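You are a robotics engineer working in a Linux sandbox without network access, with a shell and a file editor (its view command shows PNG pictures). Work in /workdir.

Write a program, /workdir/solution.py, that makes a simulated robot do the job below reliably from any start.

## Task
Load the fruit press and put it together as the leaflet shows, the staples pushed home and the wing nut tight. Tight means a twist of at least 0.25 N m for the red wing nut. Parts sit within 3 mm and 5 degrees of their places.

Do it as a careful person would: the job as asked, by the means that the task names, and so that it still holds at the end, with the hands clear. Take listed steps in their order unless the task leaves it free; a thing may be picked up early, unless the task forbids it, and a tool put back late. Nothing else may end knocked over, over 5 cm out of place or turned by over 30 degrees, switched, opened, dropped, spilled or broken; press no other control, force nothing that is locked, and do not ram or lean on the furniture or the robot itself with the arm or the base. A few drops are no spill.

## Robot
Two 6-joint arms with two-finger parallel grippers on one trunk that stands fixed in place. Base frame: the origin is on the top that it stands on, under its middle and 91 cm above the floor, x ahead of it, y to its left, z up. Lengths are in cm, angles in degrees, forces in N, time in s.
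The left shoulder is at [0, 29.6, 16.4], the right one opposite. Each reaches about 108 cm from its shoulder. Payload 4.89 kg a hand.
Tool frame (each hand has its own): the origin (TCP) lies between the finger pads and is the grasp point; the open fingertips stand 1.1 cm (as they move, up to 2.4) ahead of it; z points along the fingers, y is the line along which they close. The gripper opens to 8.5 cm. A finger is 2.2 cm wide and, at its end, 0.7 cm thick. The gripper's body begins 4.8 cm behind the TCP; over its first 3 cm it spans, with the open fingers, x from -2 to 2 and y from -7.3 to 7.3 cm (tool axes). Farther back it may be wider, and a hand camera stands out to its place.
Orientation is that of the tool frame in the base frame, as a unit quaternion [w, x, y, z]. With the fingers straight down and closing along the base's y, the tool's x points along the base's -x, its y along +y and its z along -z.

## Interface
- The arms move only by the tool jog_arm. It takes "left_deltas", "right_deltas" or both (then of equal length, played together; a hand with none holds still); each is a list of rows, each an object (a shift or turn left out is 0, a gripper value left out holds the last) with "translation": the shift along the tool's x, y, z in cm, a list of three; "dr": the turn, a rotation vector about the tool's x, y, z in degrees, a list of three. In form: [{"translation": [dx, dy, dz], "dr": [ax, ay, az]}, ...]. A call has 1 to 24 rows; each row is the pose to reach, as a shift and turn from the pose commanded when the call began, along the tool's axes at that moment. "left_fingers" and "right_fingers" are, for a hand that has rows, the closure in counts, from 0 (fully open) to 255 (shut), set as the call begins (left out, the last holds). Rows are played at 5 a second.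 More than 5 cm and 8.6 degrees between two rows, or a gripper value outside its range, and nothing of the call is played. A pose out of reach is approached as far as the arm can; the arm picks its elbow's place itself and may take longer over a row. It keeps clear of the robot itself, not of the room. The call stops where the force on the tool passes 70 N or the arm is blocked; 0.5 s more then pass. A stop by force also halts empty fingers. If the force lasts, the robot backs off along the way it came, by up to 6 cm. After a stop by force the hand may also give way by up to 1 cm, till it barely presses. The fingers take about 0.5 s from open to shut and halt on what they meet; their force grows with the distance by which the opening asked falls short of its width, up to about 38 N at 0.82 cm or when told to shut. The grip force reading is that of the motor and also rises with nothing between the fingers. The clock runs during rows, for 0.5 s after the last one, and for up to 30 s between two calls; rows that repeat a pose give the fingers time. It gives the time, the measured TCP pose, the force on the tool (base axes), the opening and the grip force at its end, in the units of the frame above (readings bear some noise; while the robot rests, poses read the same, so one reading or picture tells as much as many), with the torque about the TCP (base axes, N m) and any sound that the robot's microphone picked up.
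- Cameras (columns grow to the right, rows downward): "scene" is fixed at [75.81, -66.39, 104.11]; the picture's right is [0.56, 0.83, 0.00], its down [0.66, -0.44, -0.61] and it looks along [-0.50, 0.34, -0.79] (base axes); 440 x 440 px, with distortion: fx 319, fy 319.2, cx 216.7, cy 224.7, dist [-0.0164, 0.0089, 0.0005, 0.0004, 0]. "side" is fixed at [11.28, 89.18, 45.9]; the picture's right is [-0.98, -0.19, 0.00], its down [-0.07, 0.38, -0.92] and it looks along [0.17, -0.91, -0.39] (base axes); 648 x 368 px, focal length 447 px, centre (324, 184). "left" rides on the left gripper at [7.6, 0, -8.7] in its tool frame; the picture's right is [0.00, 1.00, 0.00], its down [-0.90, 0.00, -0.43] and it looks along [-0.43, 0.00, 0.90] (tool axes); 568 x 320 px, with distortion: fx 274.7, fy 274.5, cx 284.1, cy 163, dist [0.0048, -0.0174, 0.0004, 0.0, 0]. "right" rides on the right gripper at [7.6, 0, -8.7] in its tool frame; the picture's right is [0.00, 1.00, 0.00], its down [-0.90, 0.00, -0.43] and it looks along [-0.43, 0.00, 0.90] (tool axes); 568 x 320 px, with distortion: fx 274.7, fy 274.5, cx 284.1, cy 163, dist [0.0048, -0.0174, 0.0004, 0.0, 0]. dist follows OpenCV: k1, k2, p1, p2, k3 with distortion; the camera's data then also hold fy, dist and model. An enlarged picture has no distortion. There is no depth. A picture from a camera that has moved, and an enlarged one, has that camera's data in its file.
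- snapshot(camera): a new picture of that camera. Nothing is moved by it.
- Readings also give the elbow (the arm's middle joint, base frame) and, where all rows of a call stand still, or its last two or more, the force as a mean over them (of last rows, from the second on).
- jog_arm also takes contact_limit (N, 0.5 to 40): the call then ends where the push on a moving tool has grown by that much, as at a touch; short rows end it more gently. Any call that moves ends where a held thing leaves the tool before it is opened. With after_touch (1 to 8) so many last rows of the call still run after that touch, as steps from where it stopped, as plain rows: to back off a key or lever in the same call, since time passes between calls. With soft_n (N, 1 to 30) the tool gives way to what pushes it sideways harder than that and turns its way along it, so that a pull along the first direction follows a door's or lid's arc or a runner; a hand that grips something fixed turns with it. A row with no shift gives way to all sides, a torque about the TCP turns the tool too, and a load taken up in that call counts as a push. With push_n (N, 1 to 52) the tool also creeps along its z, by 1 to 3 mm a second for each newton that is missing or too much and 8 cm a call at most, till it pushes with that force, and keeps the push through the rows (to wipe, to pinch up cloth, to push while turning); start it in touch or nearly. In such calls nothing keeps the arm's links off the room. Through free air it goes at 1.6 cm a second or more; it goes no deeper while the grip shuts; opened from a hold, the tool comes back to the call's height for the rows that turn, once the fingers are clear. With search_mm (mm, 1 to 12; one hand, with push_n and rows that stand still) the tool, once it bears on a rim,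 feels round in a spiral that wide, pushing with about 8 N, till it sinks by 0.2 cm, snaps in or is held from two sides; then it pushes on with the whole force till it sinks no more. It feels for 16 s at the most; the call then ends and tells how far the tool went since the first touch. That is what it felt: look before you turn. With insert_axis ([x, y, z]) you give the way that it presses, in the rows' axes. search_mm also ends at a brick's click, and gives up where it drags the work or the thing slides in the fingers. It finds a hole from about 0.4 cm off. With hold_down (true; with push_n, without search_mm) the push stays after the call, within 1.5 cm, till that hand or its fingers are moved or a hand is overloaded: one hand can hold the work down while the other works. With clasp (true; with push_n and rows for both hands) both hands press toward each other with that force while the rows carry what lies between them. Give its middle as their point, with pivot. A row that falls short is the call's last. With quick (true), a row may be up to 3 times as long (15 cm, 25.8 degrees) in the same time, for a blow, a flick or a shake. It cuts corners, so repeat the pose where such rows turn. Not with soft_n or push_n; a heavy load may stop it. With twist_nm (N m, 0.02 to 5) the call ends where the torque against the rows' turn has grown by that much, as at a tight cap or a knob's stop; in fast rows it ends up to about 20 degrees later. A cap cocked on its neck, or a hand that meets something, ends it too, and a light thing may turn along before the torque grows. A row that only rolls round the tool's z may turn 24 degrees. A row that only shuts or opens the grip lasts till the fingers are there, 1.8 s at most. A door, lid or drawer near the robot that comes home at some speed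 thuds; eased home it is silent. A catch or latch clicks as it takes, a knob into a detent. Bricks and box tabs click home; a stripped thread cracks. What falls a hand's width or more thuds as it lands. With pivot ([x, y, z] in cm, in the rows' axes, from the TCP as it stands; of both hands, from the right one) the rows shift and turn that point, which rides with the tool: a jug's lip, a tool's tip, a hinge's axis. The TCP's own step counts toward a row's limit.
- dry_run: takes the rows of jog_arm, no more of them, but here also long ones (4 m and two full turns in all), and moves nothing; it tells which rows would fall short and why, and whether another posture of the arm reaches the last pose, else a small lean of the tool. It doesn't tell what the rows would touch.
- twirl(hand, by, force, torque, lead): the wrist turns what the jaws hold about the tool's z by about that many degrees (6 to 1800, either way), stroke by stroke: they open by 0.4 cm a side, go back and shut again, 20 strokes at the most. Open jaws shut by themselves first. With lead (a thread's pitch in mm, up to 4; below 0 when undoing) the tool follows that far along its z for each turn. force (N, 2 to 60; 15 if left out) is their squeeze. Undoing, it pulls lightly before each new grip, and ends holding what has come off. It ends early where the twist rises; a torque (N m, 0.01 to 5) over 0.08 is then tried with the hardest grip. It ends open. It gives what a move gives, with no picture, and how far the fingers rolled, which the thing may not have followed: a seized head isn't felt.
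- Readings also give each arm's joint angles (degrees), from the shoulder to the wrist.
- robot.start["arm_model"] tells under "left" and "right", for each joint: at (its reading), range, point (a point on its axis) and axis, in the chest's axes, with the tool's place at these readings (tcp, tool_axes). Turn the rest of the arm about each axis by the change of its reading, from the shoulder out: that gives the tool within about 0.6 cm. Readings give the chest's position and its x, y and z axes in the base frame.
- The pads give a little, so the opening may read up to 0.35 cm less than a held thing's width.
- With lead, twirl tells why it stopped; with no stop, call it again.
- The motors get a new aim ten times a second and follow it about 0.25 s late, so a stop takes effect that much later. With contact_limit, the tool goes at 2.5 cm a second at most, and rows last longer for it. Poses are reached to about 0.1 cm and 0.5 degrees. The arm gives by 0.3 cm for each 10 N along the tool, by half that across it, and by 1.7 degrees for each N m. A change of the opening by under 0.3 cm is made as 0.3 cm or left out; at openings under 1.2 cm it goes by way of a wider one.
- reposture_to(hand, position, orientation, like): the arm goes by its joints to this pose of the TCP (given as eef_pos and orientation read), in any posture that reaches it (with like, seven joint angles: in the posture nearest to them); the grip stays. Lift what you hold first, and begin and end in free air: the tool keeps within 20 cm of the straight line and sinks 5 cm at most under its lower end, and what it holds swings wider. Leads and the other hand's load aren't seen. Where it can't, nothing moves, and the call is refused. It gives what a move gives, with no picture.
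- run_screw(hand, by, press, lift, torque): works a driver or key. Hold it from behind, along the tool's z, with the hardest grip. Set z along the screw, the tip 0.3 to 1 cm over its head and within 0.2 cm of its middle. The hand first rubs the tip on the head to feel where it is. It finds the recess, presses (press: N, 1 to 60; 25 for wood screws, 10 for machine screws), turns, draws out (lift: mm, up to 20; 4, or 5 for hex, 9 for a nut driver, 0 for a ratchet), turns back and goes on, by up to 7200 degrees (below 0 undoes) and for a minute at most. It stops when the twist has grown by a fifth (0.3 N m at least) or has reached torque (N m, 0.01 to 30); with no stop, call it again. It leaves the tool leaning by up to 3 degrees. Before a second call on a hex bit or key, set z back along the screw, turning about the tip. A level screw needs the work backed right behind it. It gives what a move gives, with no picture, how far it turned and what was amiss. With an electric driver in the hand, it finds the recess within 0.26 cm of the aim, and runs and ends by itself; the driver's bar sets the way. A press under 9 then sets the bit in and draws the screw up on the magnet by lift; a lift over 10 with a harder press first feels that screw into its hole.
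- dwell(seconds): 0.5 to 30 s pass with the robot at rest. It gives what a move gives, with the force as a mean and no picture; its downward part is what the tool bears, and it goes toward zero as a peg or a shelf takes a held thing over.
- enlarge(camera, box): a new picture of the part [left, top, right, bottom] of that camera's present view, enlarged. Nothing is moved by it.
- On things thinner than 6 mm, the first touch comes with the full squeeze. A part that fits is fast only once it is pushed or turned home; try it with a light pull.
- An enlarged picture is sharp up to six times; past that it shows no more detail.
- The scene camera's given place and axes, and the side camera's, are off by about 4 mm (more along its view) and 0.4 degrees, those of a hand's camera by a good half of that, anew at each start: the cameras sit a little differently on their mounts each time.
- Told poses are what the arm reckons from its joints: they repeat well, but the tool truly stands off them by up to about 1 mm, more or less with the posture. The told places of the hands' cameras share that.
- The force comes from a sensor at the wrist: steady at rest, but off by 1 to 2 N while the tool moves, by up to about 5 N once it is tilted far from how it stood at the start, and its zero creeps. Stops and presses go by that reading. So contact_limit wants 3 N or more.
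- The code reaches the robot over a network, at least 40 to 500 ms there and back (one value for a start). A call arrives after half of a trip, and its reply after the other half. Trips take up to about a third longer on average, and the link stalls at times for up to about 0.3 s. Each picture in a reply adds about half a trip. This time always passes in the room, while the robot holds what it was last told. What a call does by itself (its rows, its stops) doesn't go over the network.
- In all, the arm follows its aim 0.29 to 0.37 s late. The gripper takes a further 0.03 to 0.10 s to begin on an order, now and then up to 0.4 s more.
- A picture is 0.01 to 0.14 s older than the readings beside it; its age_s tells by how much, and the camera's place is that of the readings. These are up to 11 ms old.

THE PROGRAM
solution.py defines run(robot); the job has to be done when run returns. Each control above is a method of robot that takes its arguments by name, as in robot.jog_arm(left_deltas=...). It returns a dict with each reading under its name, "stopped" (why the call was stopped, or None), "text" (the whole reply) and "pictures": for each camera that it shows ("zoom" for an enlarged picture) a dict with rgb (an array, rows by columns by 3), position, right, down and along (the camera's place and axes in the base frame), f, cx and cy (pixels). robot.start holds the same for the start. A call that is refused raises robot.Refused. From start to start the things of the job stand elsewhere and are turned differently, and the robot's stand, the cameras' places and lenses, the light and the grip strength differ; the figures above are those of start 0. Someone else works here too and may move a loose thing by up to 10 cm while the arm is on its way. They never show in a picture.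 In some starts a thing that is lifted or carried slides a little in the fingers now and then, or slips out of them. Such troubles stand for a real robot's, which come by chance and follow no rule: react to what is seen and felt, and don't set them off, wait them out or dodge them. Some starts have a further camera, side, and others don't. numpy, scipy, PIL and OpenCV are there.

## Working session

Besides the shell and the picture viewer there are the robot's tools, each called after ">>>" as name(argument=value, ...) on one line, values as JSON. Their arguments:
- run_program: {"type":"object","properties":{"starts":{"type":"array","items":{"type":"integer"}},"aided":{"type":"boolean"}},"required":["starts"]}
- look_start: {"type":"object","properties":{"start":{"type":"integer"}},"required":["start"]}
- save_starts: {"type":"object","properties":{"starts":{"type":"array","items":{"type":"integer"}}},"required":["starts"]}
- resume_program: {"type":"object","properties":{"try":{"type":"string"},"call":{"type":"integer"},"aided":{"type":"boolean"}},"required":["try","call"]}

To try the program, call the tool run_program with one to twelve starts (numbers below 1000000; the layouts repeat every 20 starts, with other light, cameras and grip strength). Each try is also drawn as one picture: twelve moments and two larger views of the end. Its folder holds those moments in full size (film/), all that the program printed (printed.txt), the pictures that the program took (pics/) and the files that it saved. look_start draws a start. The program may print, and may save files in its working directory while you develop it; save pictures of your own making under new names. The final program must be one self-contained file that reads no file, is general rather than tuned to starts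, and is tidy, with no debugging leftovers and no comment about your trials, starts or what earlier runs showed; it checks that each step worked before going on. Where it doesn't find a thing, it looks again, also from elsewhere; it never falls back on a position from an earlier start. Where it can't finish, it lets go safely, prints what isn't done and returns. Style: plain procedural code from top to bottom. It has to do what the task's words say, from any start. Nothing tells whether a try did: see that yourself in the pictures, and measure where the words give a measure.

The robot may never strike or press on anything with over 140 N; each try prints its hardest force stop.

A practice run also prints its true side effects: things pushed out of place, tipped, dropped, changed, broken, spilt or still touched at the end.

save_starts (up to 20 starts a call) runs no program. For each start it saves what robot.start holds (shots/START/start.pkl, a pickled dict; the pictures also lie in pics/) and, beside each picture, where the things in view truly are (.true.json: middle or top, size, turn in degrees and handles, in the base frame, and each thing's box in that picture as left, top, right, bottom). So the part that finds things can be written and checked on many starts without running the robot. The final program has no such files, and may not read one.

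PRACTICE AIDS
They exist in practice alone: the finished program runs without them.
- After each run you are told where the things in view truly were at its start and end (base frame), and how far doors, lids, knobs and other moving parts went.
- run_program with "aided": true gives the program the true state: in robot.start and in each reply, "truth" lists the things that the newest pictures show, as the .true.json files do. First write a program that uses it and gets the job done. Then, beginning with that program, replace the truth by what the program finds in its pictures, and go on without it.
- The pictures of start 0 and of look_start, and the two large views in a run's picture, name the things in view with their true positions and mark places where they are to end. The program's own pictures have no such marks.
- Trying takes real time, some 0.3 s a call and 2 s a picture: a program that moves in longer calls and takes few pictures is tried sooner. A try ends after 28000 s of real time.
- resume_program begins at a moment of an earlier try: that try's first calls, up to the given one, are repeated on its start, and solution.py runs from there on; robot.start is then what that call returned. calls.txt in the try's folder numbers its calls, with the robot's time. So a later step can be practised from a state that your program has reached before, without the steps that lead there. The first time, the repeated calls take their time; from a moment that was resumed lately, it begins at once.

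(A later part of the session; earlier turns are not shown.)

```bash
cd /workdir; cat src/10_geometry.py src/20_shapes.py src/30_robot.py
```

```text
"""Loads the fruit press and puts it together in the order of its leaflet.

Lengths are in cm, angles in degrees, forces in N; poses are 4 x 4 matrices in the base frame.
The press frame has its origin under the spindle, x along the basket's seam and the spout at -y.
"""
import cv2
import numpy as np
from numpy.linalg import inv, norm
from scipy.spatial.transform import Rotation


# ---------------------------------------------------------------- poses

def frame(axes=np.eye(3), origin=(0, 0, 0)):
    pose = np.eye(4)
    pose[:3, :3], pose[:3, 3] = axes, origin
    return pose


def shift(x=0.0, y=0.0, z=0.0):
    return frame(origin=(x, y, z))


def turn(x=0.0, y=0.0, z=0.0):
    """The pose that is turned by this rotation vector."""
    return frame(cv2.Rodrigues(np.radians([x, y, z]).astype(float))[0])


def rotation_vector(pose):
    return Rotation.from_matrix(pose[:3, :3]).as_rotvec(degrees=True)


def moved(pose, points):
    return np.asarray(points, float) @ pose[:3, :3].T + pose[:3, 3]


def unit(vectors):
    return vectors / (norm(vectors, axis=-1, keepdims=True) + 1e-9)


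def yaw_of(pose):
    return np.degrees(np.arctan2(pose[1, 0] - pose[0, 1], pose[0, 0] + pose[1, 1]))


def tilt_of(pose):
    return np.degrees(np.arccos(np.clip(pose[2, 2], -1, 1)))


def wrapped(angle, period=360.0):
    return (angle + period / 2) % period - period / 2


def turned_about(pose, point, vector):
    """The pose after a turn by a rotation vector (base axes) about a point."""
    return shift(*point) @ turn(*vector) @ shift(*-np.asarray(point)) @ pose


# ---------------------------------------------------------------- shapes
# A shape holds convex solids (rows of face planes) and samples of its edges (rows of point,
# direction, the normals of both faces, 1 where the edge shows only as an outline, and its rounding).

def arc(radius, first=0.0, last=360.0, count=24, centre=(0, 0)):
    angles = np.radians(np.linspace(first, last, count, endpoint=last - first != 360))
    return np.c_[np.cos(angles), np.sin(angles)] * radius + centre


def rectangle(x0, x1, y0, y1):
    return np.array([[x0, y0], [x1, y0], [x1, y1], [x0, y1]], float)


def segment(radius, flat, count=13):
    angle = np.degrees(np.arcsin(flat / radius))
    return arc(radius, angle, 180 - angle, count)


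def side_normals(outline):
    along = unit(np.roll(outline, -1, axis=0) - outline)
    return np.c_[along[:, 1], -along[:, 0], np.zeros(len(outline))]


def solid(outline, low, high):
    normals = side_normals(outline)
    sides = np.c_[normals, -(normals[:, :2] * outline).sum(1)]
    return np.vstack([sides, [0, 0, 1, -high], [0, 0, -1, low]])


def edge(start, end, first, second, outline_only=0, spacing=0.4):
    start, end = np.array(start, float), np.array(end, float)
    count = max(1, int(round(norm(end - start) / spacing)))
    points = start + (end - start) * ((np.arange(count) + 0.5) / count)[:, None]
    return np.c_[points, np.tile(np.r_[unit(end - start), first, second, outline_only, 0], (count, 1))]


def rim(outline, height, facing=1, closed=True, spacing=0.4):
    """The edges of an outline at one height, between a level face and the sides."""
    pairs = zip(outline, np.roll(outline, -1, axis=0), side_normals(outline))
    rows = [edge([*a, height], [*b, height], (0, 0, facing), n, 0, spacing) for a, b, n in pairs]
    return np.vstack(rows if closed else rows[:-1])


def uprights(outline, low, high, spacing=0.4):
    normals = side_normals(outline)
    corners = zip(outline, np.roll(normals, 1, axis=0), normals)
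    return np.vstack([edge([*p, low], [*p, high], a, b, a @ b > 0.8, spacing) for p, a, b in corners])


def prism(outline, low, high, spacing=0.4):
    edges = [rim(outline, high, 1, True, spacing), rim(outline, low, -1, True, spacing), uprights(outline, low, high, spacing)]
    return {'solids': [solid(outline, low, high)], 'edges': np.vstack(edges)}


def rounded(shape, radius):
    shape['edges'][:, 13] = radius
    shape['edges'][:, 12] = np.maximum(shape['edges'][:, 12], radius > 0.15)
    return shape


def marks(*edges):
    return {'solids': [], 'edges': np.vstack(edges)}


def bulk(*solids):
    return {'solids': list(solids), 'edges': np.zeros((0, 14))}


def hole(radius, height, centre=(0, 0), count=16):
    edges = rim(arc(radius, count=count, centre=centre), height, spacing=0.3)
    edges[:, 9:12] = (0, 0, 1)
    return marks(edges)


def placed(pose, shape):
    edges = shape['edges'].copy()
    edges[:, :3] = moved(pose, edges[:, :3])
    for column in (3, 6, 9):
        edges[:, column:column + 3] = edges[:, column:column + 3] @ pose[:3, :3].T
    return {'solids': [planes @ inv(pose) for planes in shape['solids']], 'edges': edges}


def depth_outside(planes, points):
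    """How far the points are outside a convex solid at least; negative inside it."""
    return (points @ planes[:, :3].T + planes[:, 3]).max(-1)


def joined(*shapes):
    """One shape from several, without the edges that are buried in it."""
    solids = [planes for shape in shapes for planes in shape['solids']]
    edges = np.vstack([shape['edges'] for shape in shapes])
    for planes in solids:
        edges = edges[depth_outside(planes, edges[:, :3]) > -0.08]
    low, high = edges[:, :3].min(0), edges[:, :3].max(0)
    return {'solids': solids, 'edges': edges, 'middle': (low + high) / 2, 'reach': norm(high - low) / 2}


def slab(length, width, corner):
    """The outline of a rectangle with round corners."""
    x, y = length / 2 - corner, width / 2 - corner
    return np.vstack([arc(corner, 90 * i, 90 * i + 90, 3, centre) for i, centre in enumerate([(x, y), (-x, y), (-x, -y), (x, -y)])])


FLOOR, SPINDLE_TOP, SPINDLE_RADIUS = 4.0, 19.0, 0.8
PAN_RADIUS, PAN_RIM = 10.83, 5.52
WALL_INNER, WALL_OUTER, WALL_TOP = 6.23, 6.91, 8.5
LUG_X, LUG_Y, LUG_TOP = 8.2, 1.1, 7.47
PIN_LENGTH = 2.2
BOARD_TOP = 1.2
ACROSS_X = frame([[0, 0, 1], [1, 0, 0], [0, 1, 0]])


def pan_shape():
    outer, inner = arc(PAN_RADIUS + 0.02, count=48), arc(PAN_RADIUS - 0.5, count=48)
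    ring = [hole(radius, FLOOR + 0.38, count=48) for radius in (7.21, 7.65)]
    wall = [solid(np.vstack([arc(PAN_RADIUS, a, a + 22.5, 2), arc(PAN_RADIUS - 0.4, a, a + 22.5, 2)[::-1]]), FLOOR, PAN_RIM)
            for a in np.arange(0, 360, 22.5)]
    tabs = [marks(rim(rectangle(a, b, -0.13, 0.13), FLOOR + 0.4, spacing=0.15)) for a, b in ((6.0, 7.2), (-7.2, -6.0))]
    spout = [edge((x, -11.2, 3.6), (x, -12.8, 3.6), (0, 0, 1), (0, 0, 1), 0, 0.2) for x in (-0.55, 0.55)]
    spindle = arc(SPINDLE_RADIUS + 0.015, count=16)
    return joined(bulk(solid(arc(PAN_RADIUS, count=16), 0, FLOOR), *wall, solid(rectangle(-0.6, 0.6, -13.3, -10), 1.5, 3.6)),
                  marks(rim(outer, PAN_RIM, spacing=0.7), rim(inner, PAN_RIM, spacing=0.7), *spout), *ring, *tabs,
                  bulk(solid(spindle, FLOOR, SPINDLE_TOP - 0.15)), marks(uprights(spindle, FLOOR + 0.5, SPINDLE_TOP - 0.3, 0.5)),
                  hole(0.63, SPINDLE_TOP), marks(edge((-1, 0, 0), (1, 0, 0), (0, 0, -1), (0, 0, -1))))


def half_shape():
    inner, outer, hoop = segment(WALL_INNER + 0.02, 0.35, 17), segment(WALL_OUTER + 0.02, 0.37, 17), segment(7.08, 0.4, 17)
    wall = np.vstack([outer, inner[::-1]])
    staves = [solid(np.array([hoop[i], hoop[i + 2], inner[i + 2], inner[i]]), 0, WALL_TOP) for i in range(0, 16, 2)]
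    hoops = np.vstack([rim(hoop, height, closed=False, spacing=0.6) for height in (1.48, 3.05, 6.0, 7.55)])
    hoops[:, 6:9] = hoops[:, 9:12]
    gaps = []
    for i in range(2, 16, 2):
        inward = np.r_[-unit(inner[i]), 0]
        gaps += [edge([*inner[i], WALL_TOP], [*outer[i], WALL_TOP], (0, 0, 1), (0, 0, 1), 0, 0.3),
                 edge([*inner[i], 0.3], [*inner[i], WALL_TOP - 0.3], inward, inward, 0, 1.0)]
    lugs = []
    for x in (-LUG_X, LUG_X):
        lugs += [prism(arc(0.75, count=16, centre=(x, LUG_Y)), 5.93, LUG_TOP), hole(0.35, LUG_TOP, (x, LUG_Y), 10)]
    return joined(bulk(*staves), marks(rim(wall, WALL_TOP), rim(wall, 0, -1), uprights(wall, 0, WALL_TOP), hoops, *gaps), *lugs)


def leaflet_shape():
    profile = np.array([[-9.65, 0], [9.65, 0], [9.65, 26.5]])
    return joined(placed(ACROSS_X, prism(profile, -21, 21, 1.0)))


SHAPES = {
    'pan': pan_shape(),
    'bag': joined(rounded(prism(segment(5.74, 1.02), 0, 5.18), 0.14)),
    'half': half_shape(),
    'staple': joined(rounded(prism(rectangle(-0.5, 0.5, -1.8, 1.8), PIN_LENGTH, 4.8, 0.2), 0.28),
                     *[prism(arc(0.3, count=12, centre=(0, y)), 0, PIN_LENGTH, 0.25) for y in (-LUG_Y, LUG_Y)]),
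    'moon': joined(prism(segment(6.02, 0.91), 0, 1.17), rounded(prism(rectangle(-4.02, 4.02, 2.5, 3.84), 1.17, 2.77), 0.1)),
    'block': joined(rounded(prism(rectangle(-1.1, 1.1, -4.3, 4.3), 0, 2.4), 0.14)),
    'plate': joined(prism(arc(4.34, count=32), 0, 0.8), prism(arc(1.73), 0.8, 2.38), hole(0.87, 2.38)),
    'washer': joined(prism(arc(1.83), 0, 0.39), hole(0.89, 0.39)),
    'nut': joined(prism(arc(1.83, count=8), 0, 2.98), hole(0.83, 2.98, count=12),
                  *[rounded(prism(rectangle(x, x + 3.3, -0.7, 0.7), 1.2, 2.98), 0.4) for x in (1.5, -4.8)]),
    'board': joined(prism(slab(27, 29, 1.3), 0, BOARD_TOP, 0.8)),
    'holder': joined(prism(rectangle(-2.1, 2.1, -2.5, 2.5), -0.4, PIN_LENGTH, 0.8)),
    'leaflet': leaflet_shape(),
    'unseen': joined(prism(rectangle(14, 90, -70, 70), 0, 20, 50), prism(rectangle(56, 90, -32, 32), 20, 29, 50)),
}

# ---------------------------------------------------------------- the robot's body

SIDE = {'left': -1, 'right': 1}
OTHER = {'left': 'right', 'right': 'left'}
SHOULDER = {}
JOINT_RANGE = np.array([[-168, -90, 12, -62, 20, -172], [168, 108, 161, 268, 160, 172]])
OPEN = 8.53
DOWN = turn(y=180)
CAMERA = frame(np.array([[0, 1, 0], [-0.9028, 0, -0.43], [-0.43, 0, 0.9028]]).T, (7.6, 0, -8.68))
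GRIPPERS = {}


def joints_for(hand, tool):
    """The joint angles that give this pose with the elbow up, or None."""
    side, pointing = SIDE[hand], tool[:3, 2]
    wrist = tool[:3, 3] - 24.2 * pointing - SHOULDER[hand]
    if np.hypot(*wrist[:2]) < 15:
        return None
    heading = np.arctan2(wrist[1], wrist[0]) - np.arcsin(side * 13.4 / np.hypot(*wrist[:2]))
    ahead, leftward = np.array([np.cos(heading), np.sin(heading), 0]), np.array([-np.sin(heading), np.cos(heading), 0])
    link = unit(np.cross(pointing, leftward))
    out, up = (wrist - 10 * link) @ ahead, wrist[2] - 10 * link[2]
    cosine = (out ** 2 + up ** 2 - 42.5 ** 2 - 39.2 ** 2) / (2 * 42.5 * 39.2)
    if abs(cosine) > 1:
        return None
    elbow = np.arccos(cosine)
    lift = np.arctan2(out, up) - np.arctan2(39.2 * np.sin(elbow), 42.5 + 39.2 * cosine)
    return np.degrees([side * heading, lift, elbow, lift + elbow + np.pi / 2 - np.arctan2(link @ ahead, link[2]),
                       np.pi / 2 - side * np.arcsin(pointing @ leftward),
                       -side * np.arctan2(-link @ tool[:3, 1], -link @ tool[:3, 0])])


def allowed(joints, spare=0):
    return joints is not None and (joints > JOINT_RANGE[0] + spare).all() and (joints < JOINT_RANGE[1] - spare).all()


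def link_poses(hand, joints):
    side = SIDE[hand]
    column = shift(*SHOULDER[hand]) @ turn(z=side * joints[0])
    upper = column @ turn(y=joints[1])
    fore = upper @ shift(z=42.5) @ turn(y=joints[2])
    wrist = fore @ shift(z=39.2) @ turn(y=-joints[3])
    tool = wrist @ shift(10, 13.4 * side) @ turn(x=side * (90 - joints[4])) @ shift(z=-24.2) @ turn(z=-side * joints[5]) @ DOWN
    return column, upper, fore, wrist, tool


def arm_balls(hand, joints):
    """Balls (x, y, z, radius) that fill the arm: its base and upper arm, its forearm, and its wrist."""
    side = SIDE[hand]
    column, upper, fore, wrist, tool = link_poses(hand, joints)

    def balls(pose, radius, points):
        return np.c_[moved(pose, points), np.full(len(points), radius)]

    inner = [balls(column, 7.6, [(0, 0, -16)]), balls(column, 6.2, [(0, 0, -10), (0, 0, -6), (0, 0, -2), (0, 0, 2)]),
             balls(upper, 6.3, [(0, side * y, z) for y in (7, 11, 15) for z in (0, 42.5)]),
             balls(upper, 5.4, [(0, side * 13.8, z) for z in np.arange(4, 41, 4)])]
    middle = [balls(fore, 6.0, [(0, side, 0)]), balls(fore, 4.2, [(0, side * 0.7, z) for z in np.arange(4, 40, 3.5)])]
    outer = [balls(wrist, 4.3, [(0, -side, 0), (0, side * 6, 0), (-1, side * 13.4, 0), (4, side * 13.4, 0)]),
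             balls(tool, 4.3, [(0, 0, z) for z in (-26, -22, -18, -15)])]
    return np.vstack(inner), np.vstack(middle), np.vstack(outer)


def fingertip(gap):
    """How far the fingertips stand ahead of the TCP at this opening."""
    return np.sqrt(5.71 ** 2 - (gap / 2 - 0.5) ** 2) - 3.26


def gripper_shape(gap):
    key = round(float(min(gap, OPEN)), 1)
    if key not in GRIPPERS:
        pad, tip, angle = key / 2, fingertip(key), 0.8 * (1 - key / OPEN)
        knuckle_y, knuckle_z = 3.2 + 3.3 * np.cos(angle) + 0.37 * np.sin(angle), 3.3 * np.sin(angle) - 0.37 * np.cos(angle) - 8.4
        finger = [(pad, tip), (pad + 0.7, tip), (pad + 1.25, tip - 1.1), (pad + 1.4, tip - 3.8), (pad, tip - 3.8)]
        links = [(pad, tip - 3.9), (pad + 1.5, tip - 3.8), (pad + 3.1, tip - 4.3), (knuckle_y + 0.7, knuckle_z + 0.3),
                 (knuckle_y + 0.5, knuckle_z - 0.8), (3.2, -9.0)]
        knee = [(pad + 0.1, tip - 4.6), (pad + 1.3, tip - 5.3), (1.9, -8.0), (0.6, -7.4)]
        pieces = [prism(rectangle(-2, 2, -2.4, 2.4), -9.8, -4.8, 0.8), prism(arc(4.0, count=12), -14.2, -9.4, 1.0),
                  prism(rectangle(-5.7, -2, -1.8, 1.8), -11.6, -7.6, 0.8)]
        for outline, width in ((finger, 1.1), (links, 1.45), (knee, 1.95)):
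            for mirror in (1, -1):
                hull = cv2.convexHull(np.float32(outline) * np.float32([mirror, 1]))[:, 0].astype(float)
                pieces.append(placed(ACROSS_X, prism(hull, -width, width, 0.5)))
        GRIPPERS[key] = joined(*pieces, prism(rectangle(6.5, 10.3, -2.3, 2.3), -12.4, -7.9, 0.8))
    return GRIPPERS[key]


def distance_to(shape, pose, points, radii=0.0, limit=3.0):
    """The least distance from a shape to balls or points, counted up to a limit."""
    local, radii = moved(inv(pose), points), np.broadcast_to(radii, len(points))
    near = norm(local - shape['middle'], axis=1) < shape['reach'] + limit + radii
    if not near.any():
        return limit
    return min(limit, *[(depth_outside(planes, local[near]) - radii[near]).min() for planes in shape['solids']])


def distance_between(shape, pose, things, limit=3.0):
    """The least distance from a shape to other things, given as pairs of shape and pose."""
    points, middle, least = moved(pose, shape['edges'][:, :3]), moved(pose, shape['middle']), limit
    for other, place in things:
        if norm(moved(place, other['middle']) - middle) < shape['reach'] + other['reach'] + least:
            least = distance_to(other, place, points, limit=least)
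            least = distance_to(shape, pose, moved(place, other['edges'][:, :3]), limit=least)
    return least


def ball_distance(first, second):
    return (norm(first[:, None, :3] - second[:, :3], axis=2) - first[:, None, 3] - second[:, 3]).min()


def body_room(hand, joints, gap, other_joints, other_gap=OPEN):
    """How far this arm keeps from itself and from the other arm; negative where its joints don't allow it."""
    if not allowed(joints):
        return -9.0
    inner, middle, outer = arm_balls(hand, joints)
    others, other_hand = np.vstack(arm_balls(OTHER[hand], other_joints)), (gripper_shape(other_gap), link_poses(OTHER[hand], other_joints)[4])
    moving, around, tool = np.vstack([middle, outer, inner[-10:]]), np.vstack([inner, middle, others]), link_poses(hand, joints)[4]
    return min(ball_distance(outer, inner), ball_distance(moving, others) - 1, distance_to(*other_hand, moving[:, :3], moving[:, 3] + 1),
               distance_to(gripper_shape(gap), tool, around[:, :3], around[:, 3]), distance_between(gripper_shape(gap), tool, [other_hand]))
```

```bash
cd /workdir; cat src/40_vision.py src/45_finding.py
```

```text
# ---------------------------------------------------------------- pictures and edge fitting

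MOUNT = {'left': np.eye(4), 'right': np.eye(4)}
STEP = np.float32(1 / 4000)


def view_of(picture, hand, blockers=()):
    """A picture without distortion, with its camera; blockers are solids that may hide things in it."""
    rgb, f = picture['rgb'], float(picture['f'])
    centre = np.array([picture['cx'], picture['cy']]) - 0.5
    if 'dist' in picture:
        given = np.array([[f, 0, centre[0]], [0, picture.get('fy', f), centre[1]], [0, 0, 1]])
        wanted = np.array([[f, 0, centre[0]], [0, f, centre[1]], [0, 0, 1]])
        maps = cv2.initUndistortRectifyMap(given, np.array(picture['dist'], float), None, wanted, rgb.shape[1::-1], cv2.CV_32FC1)
        rgb = cv2.remap(rgb, *maps, cv2.INTER_CUBIC, borderMode=cv2.BORDER_REPLICATE)
    left, _, right = np.linalg.svd(np.c_[picture['right'], picture['down'], picture['along']])
    return {'hand': hand, 'told': frame(left @ right, picture['position']), 'f': f, 'centre': centre, 'rgb': rgb,
            'slopes': {}, 'blockers': list(blockers)}


def tones_of(view, blur):
    """The picture's brightness and two colour contrasts, on a scale that shade doesn't change."""
    red, green, blue = np.moveaxis(np.log(view['rgb'].astype(np.float32) + 20), 2, 0)
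    return cv2.GaussianBlur(np.dstack([(red + green + blue) / 3, 1.5 * (red - green), 1.2 * (green - blue)]), (0, 0), blur)


def camera_of(view):
    return view['told'] @ MOUNT[view['hand']]


def projected(view, points):
    local = moved(inv(camera_of(view)), points)
    depth = np.maximum(local[..., 2], 0.5)
    return local[..., :2] * (view['f'] / depth)[..., None] + view['centre'], depth


def in_picture(view, pixels, border=3):
    return ((pixels > border) & (pixels < np.array(view['rgb'].shape[1::-1]) - 1 - border)).all(-1)


def sampled(image, pixels):
    return cv2.remap(image, pixels.astype(np.float32), None, cv2.INTER_LINEAR, borderMode=cv2.BORDER_REPLICATE)


def slopes_of(view, blur):
    """The tones' slopes along columns and rows, scaled so that a sharp step reads its own height in STEP units."""
    level = int(np.clip(round(2 * np.log2(max(blur, 1.0))), 0, 6))
    if level not in view['slopes']:
        sigma = 2 ** (level / 2)
        soft, scale = tones_of(view, sigma), 2.5 * np.hypot(sigma, 1.0) / 8 / STEP
        view['slopes'][level] = [cv2.Sobel(soft, -1, 1 - i, i, scale=scale).round().astype(np.int16) for i in (0, 1)]
    return view['slopes'][level]


def hidden(points, eye, solids):
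    """Which points have one of the solids between them and the eye."""
    towards = eye - points
    starts = points + 0.2 * unit(towards)
    found = np.zeros(len(points), bool)
    for planes in solids:
        offset = starts @ planes[:, :3].T + planes[:, 3] + 0.04
        speed = towards @ planes[:, :3].T
        crossing = -offset / np.where(np.abs(speed) < 1e-9, 1e-9, speed)
        enter = np.where(speed < 0, crossing, 0).max(1)
        leave = np.where(speed >= 0, crossing, 1).min(1)
        found |= np.maximum(enter, 0) < np.minimum(leave, 1)
    return found


def facing_edges(shape, eye):
    """The edges of a shape that show from an eye, given in the shape's frame."""
    edges = shape['edges']
    towards = unit(eye - edges[:, :3])
    first, second = (edges[:, 6:9] * towards).sum(1), (edges[:, 9:12] * towards).sum(1)
    shown = np.where(edges[:, 12] > 0, first * second < 0, np.maximum(first, second) > 0.05)
    shown &= np.abs((edges[:, 3:6] * towards).sum(1)) < 0.97
    if len(shape['solids']) > 1:
        shown[shown] = ~hidden(edges[shown, :3], eye, shape['solids'])
    corner, beside = edges[:, 6:9] + edges[:, 9:12], unit(np.cross(edges[:, 3:6], towards))
    outward = np.where((first * second < 0)[:, None], beside * np.sign((beside * corner).sum(1))[:, None], unit(corner))
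    inset = corner / (1 + (edges[:, 6:9] * edges[:, 9:12]).sum(1, keepdims=True))
    return np.c_[edges[:, :3] + edges[:, 13:] * (outward - inset), edges[:, 3:]][shown]


def visible_edges(shape, pose, view, blockers):
    eye = camera_of(view)[:3, 3]
    edges = facing_edges(shape, moved(inv(pose), eye))
    points = moved(pose, edges[:, :3])
    inside = in_picture(view, projected(view, points)[0])
    edges, points = edges[inside], points[inside]
    ray = moved(pose, shape['middle']) + np.linspace(0, 1, 40)[:, None] * (eye - moved(pose, shape['middle']))
    near = [planes for planes in list(blockers) + view['blockers'] if depth_outside(planes, ray).min() < shape['reach']]
    return edges[~hidden(points, eye, near)]


def edge_matches(view, pose, edges, span):
    """Looks across each edge sample for the picture's edge, up to span cm to either side.

    Gives the offsets (cm), their strengths (0 to 1), the points, and the direction in which each point has to move.
    """
    points = moved(pose, edges[:, :3])
    pixels, depth = projected(view, points)
    along = unit(projected(view, points + 0.05 * edges[:, 3:6] @ pose[:3, :3].T)[0] - pixels)
    across = np.c_[-along[:, 1], along[:, 0]]
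    scale = view['f'] / depth
    reach = np.maximum(span * scale, 2.0)
    steps = np.linspace(-1, 1, 21)
    probes = pixels[:, None] + (reach[:, None] * steps)[..., None] * across[:, None]
    by_column, by_row = (STEP * sampled(slope, probes) for slope in slopes_of(view, 0.16 * np.median(reach)))
    rise = norm(by_column * across[:, None, :1] + by_row * across[:, None, 1:], axis=2)
    drift = norm(by_column * along[:, None, :1] + by_row * along[:, None, 1:], axis=2)
    clean = np.maximum(rise - 1.2 * drift, 0)[:, 1:-1]
    strength = clean ** 2 / (clean ** 2 + 0.09 ** 2) * ((rise[:, 1:-1] >= rise[:, :-2]) & (rise[:, 1:-1] > rise[:, 2:]))
    best = (strength * (clean + 0.1) ** 0.3 * np.exp(-1.5 * steps[1:-1] ** 2)).argmax(1)
    rows = np.arange(len(best))
    before, peak, after = (rise[rows, best + i] for i in range(3))
    fine = np.clip(0.5 * (before - after) / np.minimum(before - 2 * peak + after, -1e-6), -0.5, 0.5)
    offset = (steps[best + 1] + 0.1 * fine) * reach / scale
    direction = np.c_[across, -(across * (pixels - view['centre'])).sum(1) / view['f']] @ camera_of(view)[:3, :3].T
    return offset, strength[rows, best], points, direction


LOOSE = np.array([3, 3, 3, 30, 30, 30.0])
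LEVEL = np.array([3, 3, 0.001, 0.01, 0.01, 30.0])
SPANS = (1.0, 0.7, 0.5, 0.35, 0.25, 0.18, 0.15)


def fitted(shape, pose, views, blockers=(), slack=LOOSE, spans=SPANS, axes=np.eye(3), calibrate=False):
    """Moves a shape until its edges lie on those in the views; gives the pose and how well they agree (0 to 1).

    slack is how far it may well be off, in shifts and turns along the given axes. With calibrate, the mounts
    of the hands' cameras are fitted along with it.
    """
    hands = sorted({view['hand'] for view in views}) if calibrate else []
    slack = np.concatenate([slack] + [np.full(6, 0.5)] * len(hands))
    total = np.zeros(len(slack))
    for number, span in enumerate(spans):
        if number % 3 == 0:
            shown = [(view, visible_edges(shape, pose, view, blockers)) for view in views]
        middle = moved(pose, shape['middle'])
        offsets, strengths, rows = [np.zeros(0)], [np.zeros(0)], [np.zeros((0, len(slack)))]
        for view, edges in shown:
            if len(edges) < 4:
                continue
            offset, strength, points, direction = edge_matches(view, pose, edges, span)
            row = np.zeros((len(offset), len(slack)))
            row[:, :6] = np.c_[direction @ axes, np.radians(np.cross(points - middle, direction) @ axes)]
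            if calibrate:
                camera, column = camera_of(view), 6 + 6 * hands.index(view['hand'])
                lever = np.cross(points - camera[:3, 3], direction)
                row[:, column:column + 6] = -np.c_[direction @ camera[:3, :3], np.radians(lever @ camera[:3, :3])]
            offsets.append(offset), strengths.append(strength), rows.append(row)
        offset, strength, row = np.concatenate(offsets), np.concatenate(strengths), np.vstack(rows)
        step = np.zeros(len(slack))
        for scale in (span, 0.5 * span, 0.3 * span):
            weight = strength / (1 + ((offset - row @ step) / scale) ** 2) ** 2 / span ** 2
            normal = row.T @ (row * weight[:, None]) + np.diag(slack ** -2.0)
            step = np.linalg.solve(normal, row.T @ (weight * offset) - total / slack ** 2)
        total += step
        pose = shift(*axes @ step[:3]) @ turned_about(pose, middle, axes @ step[3:6])
        for i, hand in enumerate(hands):
            MOUNT[hand] = MOUNT[hand] @ shift(*step[6 + 6 * i:9 + 6 * i]) @ turn(*step[9 + 6 * i:12 + 6 * i])
    agreement = strength * np.exp(-((offset - row @ step) / 0.12) ** 2)
    return pose, agreement.sum() / (len(agreement) + 15)



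# ---------------------------------------------------------------- finding things in wide views

CELL, LAYER, LAYERS, BINS = 0.4, 0.6, 21, 8
CORNER, CELLS, RIM = np.array([0.0, -62.0]), (190, 310), 60

# Hue with its spread, and the range of saturation.
COLOURS = {'green': (132, 30, 0.3, 3), 'pale': (61, 15, 0.33, 0.7), 'wood': (48, 14, 0.55, 1.3), 'brown': (35, 10, 0.6, 1.4),
           'red': (8, 16, 0.9, 4), 'yellow': (72, 14, 0.7, 3), 'any': (0, 9999, -1, 9)}

# How many there are, their colour, the angle after which they repeat, how far they may lean, and how they can lie.
KINDS = {
    'pan': (1, 'green', 360, 0, [turn()]),
    'board': (2, 'any', 180, 0, [turn()]),
    'plate': (1, 'red', 0, 30, [turn(), turn(x=180)]),
    'nut': (1, 'red', 180, 15, [turn(), turn(x=180), turn(x=90), turn(x=-90)]),
    'washer': (1, 'yellow', 0, 15, [turn()]),
    'staple': (2, 'red', 360, 0, [turn(), turn(y=90), turn(x=90), turn(x=180)]),
    'moon': (2, 'wood', 360, 30, [turn(), turn(x=180), turn(x=90)]),
    'bag': (2, 'pale', 360, 30, [turn(), turn(x=90), turn(x=-90)]),
    'half': (2, 'wood', 360, 30, [turn(), turn(x=-90), turn(x=90)]),
    'block': (2, 'brown', 180, 15, [turn(), turn(y=90), turn(x=90)]),
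}


def likeness(tones, colour):
    hue, spread, low, high = COLOURS[colour]
    off = wrapped(np.degrees(np.arctan2(tones[..., 2], tones[..., 1])) - hue) / spread
    saturation = np.hypot(tones[..., 1], tones[..., 2])
    return np.clip(1 + np.minimum(saturation - low, high - saturation) / (0.25 * abs(low)), 0, 1) / (1 + off ** 4)


def cue_maps(view):
    """For each pixel: how near it is to an edge in each level direction and in any, and how like each colour it is (0 to 255)."""
    by_column, by_row = (STEP * slope for slope in slopes_of(view, 1.0))
    xx, yy, xy = (by_column ** 2).sum(2), (by_row ** 2).sum(2), (by_column * by_row).sum(2)
    rise, angle = np.hypot(xx - yy, 2 * xy) ** 0.5, np.arctan2(2 * xy, xx - yy) / 2
    pixels = np.dstack(np.meshgrid(*map(np.arange, rise.shape[::-1])))
    across = np.dstack([np.cos(angle), np.sin(angle)])
    crest = (rise >= sampled(rise, pixels + across)) & (rise >= sampled(rise, pixels - across))
    strength = crest * rise ** 3 / (rise ** 3 + 0.11 ** 3)
    normal = np.dstack([across, -(across * (pixels - view['centre'])).sum(2) / view['f']]) @ camera_of(view)[:3, :3].T
    heading = np.degrees(np.arctan2(normal[..., 1], normal[..., 0]))
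    maps = np.dstack([strength * np.clip(1.5 - np.abs(wrapped(heading - 180 * b / BINS, 180)) / 20, 0, 1) for b in range(BINS)])
    maps = cv2.GaussianBlur(cv2.dilate(maps.astype(np.float32), np.ones((3, 3))), (0, 0), 1.1)
    maps = np.maximum(maps - 0.7 * cv2.blur(maps.mean(2), (15, 15))[..., None], 0)
    tones = tones_of(view, 0.8)
    return [cv2.convertScaleAbs(cue * view['free'], alpha=255)
            for cue in (*np.moveaxis(maps, 2, 0), maps.max(2), *[likeness(tones, colour) for colour in COLOURS])]


def cue_volume(views):
    """By height, cue and place over the table: how well the views agree on that cue there (0 to 255)."""
    total = np.zeros((LAYERS, BINS + 1 + len(COLOURS), *CELLS), np.uint16)
    for view in views:
        maps = cue_maps(view)
        lens = np.array([[view['f'], 0, view['centre'][0]], [0, view['f'], view['centre'][1]], [0, 0, 1]])
        for layer in range(LAYERS):
            warp = lens @ inv(camera_of(view))[:3] @ [[0, CELL, CORNER[0]], [CELL, 0, CORNER[1]], [0, 0, layer * LAYER], [0, 0, 1]]
            places = np.tensordot(warp, [*np.indices(CELLS)[::-1], np.ones(CELLS)], 1)
            pixels = cv2.convertMaps(*np.float32(np.clip(places[:2] / np.maximum(places[2], 1), -9, 9999)), cv2.CV_16SC2)
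            weight = np.uint16(np.clip((75 - places[2]) / 25, 0, 1) * (places[2] > 5) * 16)
            for cue, sums in zip(maps, total[layer]):
                sums += weight * cv2.remap(cue, *pixels, cv2.INTER_LINEAR)
    volume = np.zeros((*total.shape[:2], CELLS[0] + 2 * RIM, CELLS[1] + 2 * RIM), np.uint8)
    for cues, sums in zip(volume, total):
        cues[:, RIM:-RIM, RIM:-RIM] = sums / (sums[-1] / np.float32(255) + 8)
    return volume


def upper_edges(shape, pose, count):
    """Some edges that show from above, and points on the faces just inside them."""
    edges = placed(pose, {'solids': [], 'edges': facing_edges(shape, moved(inv(pose), (0, 0, 200)))})['edges']
    edges = edges[(np.maximum(edges[:, 8], edges[:, 11]) > 0.5) & (edges[:, 2] < LAYER * LAYERS)]
    edges = edges[np.linspace(0, len(edges) - 1, min(len(edges), count)).astype(int)]
    return edges, edges[:, :3] - 0.35 * unit((edges[:, 6:9] + edges[:, 9:12]) * (1, 1, 0))


def postures(kind, rest):
    """The ways in which a kind may lie so and lean, before its turn about the vertical."""
    shape, lean = SHAPES[kind], KINDS[kind][3]
    leans = [turn(*xy) for angle in range(15, lean + 1, 15) for xy in arc(angle, count=4 + angle // 5)]
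    bases = {'staple': (0, BOARD_TOP, 1.6), 'washer': (0, BOARD_TOP, 2.0), 'pan': (0,), 'board': (0,)}
    for leaning, base in [(turn(), base) for base in bases.get(kind, (0, BOARD_TOP))] + [(leaning, 0) for leaning in leans]:
        pose = leaning @ rest @ shift(*-shape['middle'])
        yield shift(z=base - moved(pose, shape['edges'][:, :3])[:, 2].min()) @ pose, 1 - tilt_of(leaning) / 400


def summed(volume, points, cues):
    """For each place over the table, the mean of the cues at these points around it."""
    total = np.zeros(CELLS, np.uint16)
    cells = np.clip((points / (CELL, CELL, LAYER)).round().astype(int) + (RIM, RIM, 0), 0, (2 * RIM, 2 * RIM, LAYERS - 1))
    for (i, j, layer), cue in zip(cells, np.broadcast_to(cues, len(cells))):
        total += volume[layer, cue, i:i + CELLS[0], j:j + CELLS[1]]
    return total.astype(np.float32) / np.float32(255 * len(cells))


def likely_poses(volume, kind, count, rest):
    """The poses at which a kind agrees best with the volume: a few for each of the best places."""
    shape, colour, poses, maps = SHAPES[kind], BINS + 1 + list(COLOURS).index(KINDS[kind][1]), [], []
    for posture, odds in postures(kind, rest):
        edges, inside = upper_edges(shape, posture, int(30 + 4 * shape['reach']))
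        best, best_yaw = np.zeros(CELLS, np.float32), np.zeros(CELLS, np.float32)
        for yaw in np.arange(0, KINDS[kind][2] or 1, 9 if shape['reach'] < 12 else 3):
            bins = ((np.degrees(np.arctan2(edges[:, 3], -edges[:, 4])) + yaw) * BINS / 180).round().astype(int) % BINS
            score = summed(volume, moved(turn(z=yaw), edges[:, :3]), np.where(np.abs(edges[:, 5]) < 0.6, bins, BINS))
            score *= 0.25 + summed(volume, moved(turn(z=yaw), inside[::3]), colour)
            np.copyto(best_yaw, yaw, where=score > best)
            np.maximum(best, score, out=best)
        poses.append((posture, best_yaw))
        maps.append(best * odds)
    maps, found = np.array(maps), []
    overall = maps.max(0)
    for _ in range(count):
        i, j = np.unravel_index(overall.argmax(), CELLS)
        first = np.maximum((i - 5, j - 5), 0)
        around, group = maps[:, first[0]:i + 6, first[1]:j + 6], []
        for number in np.argsort(-around.max((1, 2)))[:3]:
            cell = first + np.unravel_index(around[number].argmax(), around.shape[1:])
            group.append(shift(*CORNER + cell * CELL) @ turn(z=poses[number][1][tuple(cell)]) @ poses[number][0])
        found.append(group)
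        overall[max(i - 7, 0):i + 8, max(j - 7, 0):j + 8] = 0
    return found
```

```bash
cd /workdir; cat src/50_motion.py
```

```text
# ---------------------------------------------------------------- moving

READING = {}
THINGS = {}
HELD = {}
POLE = joined(prism(arc(4.6, count=10), 0, 7.5, 1.5), prism(rectangle(-8, 8.2, -2.8, 2.8), 7, 10.5, 1.0),
              placed(shift(0, 0, 9) @ turn(y=-14), prism(arc(2.6, count=8), 0, 70, 2.0)))
LOW_AIR = joined(prism(rectangle(14, 90, -62, 62), 0, 8.0, 50))


class Trouble(Exception):
    """A step didn't go as it should; it may be tried again after a new look round."""


class Setback(Trouble):
    """A step has to be done again, but all is known."""


def noted(reply):
    READING.update({key: value for key, value in reply.items() if key != 'pictures'})
    for hand, held in HELD.items():
        THINGS[held['name']]['pose'] = tool_pose(hand) @ held['pose']
    return reply


def tool_pose(hand):
    w, x, y, z = READING[hand + '_orientation']
    return frame(Rotation.from_quat([x, y, z, w]).as_matrix(), READING[hand + '_eef_pos'])


def joints_now(hand):
    return np.delete(np.array(READING[hand + '_joint angles'], float), 2)


def gap_now(hand):
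    return float(np.clip(READING[hand + '_finger_gap'], 0, OPEN))


def force_now(hand):
    return np.array(READING[hand + '_contact_force'], float)


def obstacles(left_out=None):
    """Shapes and poses of all things but one."""
    return [(POLE, np.eye(4))] + [(SHAPES[thing['kind']], thing['pose']) for name, thing in THINGS.items() if name != left_out]


def solids_of(things):
    return [planes @ inv(pose) for shape, pose in things for planes in shape['solids']]


def hand_room(tool, gap, things, load=None):
    """How far the gripper and its load (shape and pose in the tool frame) keep from the table and the things."""
    room = 3.0
    for shape, pose in [(gripper_shape(gap), tool)] + ([(load[0], tool @ load[1])] if load else []):
        room = min(moved(pose, shape['edges'][:, :3])[:, 2].min(), distance_between(shape, pose, things, room))
    return room


def arm_room(hand, joints, gap, things, other_joints, load=None, other_gap=OPEN):
    """How far the arm keeps from the table and the things, and arm and load from the robot itself."""
    room = body_room(hand, joints, gap, other_joints, other_gap)
    if room < 0:
        return room
    balls = np.vstack(arm_balls(hand, joints)[1:])
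    if load:
        own = np.vstack([arm_balls(hand, joints)[0], *arm_balls(OTHER[hand], other_joints)])
        pose, other_hand = link_poses(hand, joints)[4] @ load[1], (gripper_shape(other_gap), link_poses(OTHER[hand], other_joints)[4])
        room = distance_between(load[0], pose, [other_hand], distance_to(load[0], pose, own[:, :3], own[:, 3], room))
    return min(room, (balls[:, 2] - balls[:, 3]).min(),
               *[distance_to(shape, pose, balls[:, :3], balls[:, 3], room) for shape, pose in things])


def room_at(hand, joints, gap, things, load=None):
    room = arm_room(hand, joints, gap, things, joints_now(OTHER[hand]), load, gap_now(OTHER[hand]))
    return min(room, hand_room(link_poses(hand, joints)[4], gap, things, load))


def load_of(hand):
    return (SHAPES[THINGS[HELD[hand]['name']]['kind']], HELD[hand]['pose']) if hand in HELD else None


def line(start, end, step=4.5, angle=8.0):
    """Poses along the straight way from one pose to another."""
    way, vector = end[:3, 3] - start[:3, 3], rotation_vector(inv(start) @ end)
    count = int(max(1, np.ceil(norm(way) / step), np.ceil(norm(vector) / angle)))
    return [shift(*way * part) @ start @ turn(*vector * part) for part in np.arange(1, count + 1) / count]


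def play(robot, hand, poses, gap=None, **options):
    """Takes the tool through the poses; gives the reason for a stop, or None."""
    if gap is not None:
        options[hand + '_fingers'] = int(np.clip(round(255 * (1 - gap / OPEN)), 0, 255))
    base = tool_pose(hand)
    for first in range(0, len(poses), 20):
        steps = [inv(base) @ pose for pose in poses[first:first + 20]]
        options[hand + '_deltas'] = [{'translation': s[:3, 3].tolist(), 'dr': rotation_vector(s).tolist()} for s in steps]
        stopped = noted(robot.jog_arm(**options))['stopped']
        if stopped:
            return stopped
        base = base @ steps[-1]
    return None


def glide(robot, hand, goal, step=3.0, **options):
    return play(robot, hand, line(tool_pose(hand), goal, step) + [goal], **options)


def set_fingers(robot, hand, gap):
    play(robot, hand, [tool_pose(hand)] * 3, gap)
    return gap_now(hand)


def joint_way(hand, stations):
    """Joint angles along straight joint moves through the stations, close enough to serve as rows."""
    fine = [a + (b - a) * part for a, b in zip(stations, stations[1:])
            for part in np.linspace(0, 1, int(np.abs(b - a).max() / 0.7) + 2)[1:]]
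    way, last, before = [], link_poses(hand, stations[0])[4], stations[0]
    for joints in fine:
        if len(line(last, link_poses(hand, joints)[4], 4.6, 8.0)) > 1 or np.abs(joints - (way or stations[:1])[-1]).max() > 12:
            way.append(before)
            last = link_poses(hand, before)[4]
        before = joints
    return way + [stations[-1]]


def searched_way(first, last, clear, passable):
    """Joint stations from first to last, found by growing a tree of clear moves from either end, or None."""
    dice, trees = np.random.default_rng(int(READING['time'])), [[[first]], [[last]]]
    for attempt in range(500):
        tree = trees[attempt % 2]
        via = tree[dice.integers(len(tree))][-1] + dice.normal(size=6) * (25, 14, 14, 18, 12, 35) * dice.uniform(0.3, 1.3)
        if link_poses('left', via)[4][2, 2] > 0.2 or not clear(via):
            continue
        ways = []
        for tree in trees:
            nearest = sorted(tree, key=lambda way: norm((way[-1] - via) * (1, 1, 1, 0.5, 0.5, 0.2)))[:2]
            ways.append(next((way + [via] for way in nearest if passable([way[-1], via])), None))
            tree += ways[-1:] if ways[-1] else []
        if all(ways):
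            return ways[0] + ways[1][-2::-1]
    return None


def route(hand, goal, gap, search=False):
    """Poses that take the hand to the goal clear of everything and above all that is loose, or None."""
    start, things, load = tool_pose(hand), obstacles(HELD.get(hand, {}).get('name')) + [(LOW_AIR, np.eye(4))], load_of(hand)
    first, last = joints_now(hand), joints_for(hand, goal)
    if last is None:
        return None
    ends = [(pose[:3, 3], room_at(hand, joints, gap, things, load)) for pose, joints in ((start, first), (goal, last))]

    def raised(pose, height):
        return joints_for(hand, shift(z=max(0, height - pose[2, 3])) @ pose)

    def clear(joints):
        point = link_poses(hand, joints)[4][:3, 3]
        needed = min(2.0, *[room - 0.15 + 0.15 * norm(point - end) for end, room in ends])
        return room_at(hand, joints, gap, things, load) >= needed

    def passable(stations):
        way = joint_way(hand, stations)
        return all(clear(joints) for joints in way[2::4] + way[::4] + way[1::2])

    detours = [[]] + [[raised(start, height), raised(goal, height)] for height in (18, 24, 30, 36, 43)]
    for height in (32, 42):
        hub = np.array([(first[0] + last[0]) / 2, -5, 88 - height / 2, 83 - height / 2, 90, (first[5] + last[5]) / 2])
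        detours.append([raised(start, height), hub, raised(goal, height)])
        detours.append([raised(start, height), np.r_[first[0], hub[1:]], np.r_[last[0], hub[1:]], raised(goal, height)])
    ways = ([first, *detour, last] for detour in detours if all(joints is not None for joints in detour))
    stations = next(filter(passable, ways), None) or (search and searched_way(first, last, clear, passable))
    return [link_poses(hand, joints)[4] for joints in joint_way(hand, stations)] if stations else None


def travel(robot, hand, goal, gap=None):
    """Moves the hand through free air."""
    poses = route(hand, goal, gap or gap_now(hand), True)
    if poses is None:
        raise Trouble('there is no clear way for the %s arm' % hand)
    stopped = play(robot, hand, poses + [poses[-1]], gap)
    if not stopped and norm((goal - tool_pose(hand))[:3, 3]) > 0.15:
        stopped = glide(robot, hand, goal)
    if stopped or norm((goal - tool_pose(hand))[:3, 3]) > 0.6:
        raise Trouble('the %s arm fell short' % hand)


def parked_joints(hand, heading):
    return np.array([-heading, -20, 100, 80, 90, -heading / 2])


def park(robot, hand, heading=60):
    if np.abs(joints_now(hand) - parked_joints(hand, heading))[:3].max() > 3:
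        travel(robot, hand, link_poses(hand, parked_joints(hand, heading))[4])
```

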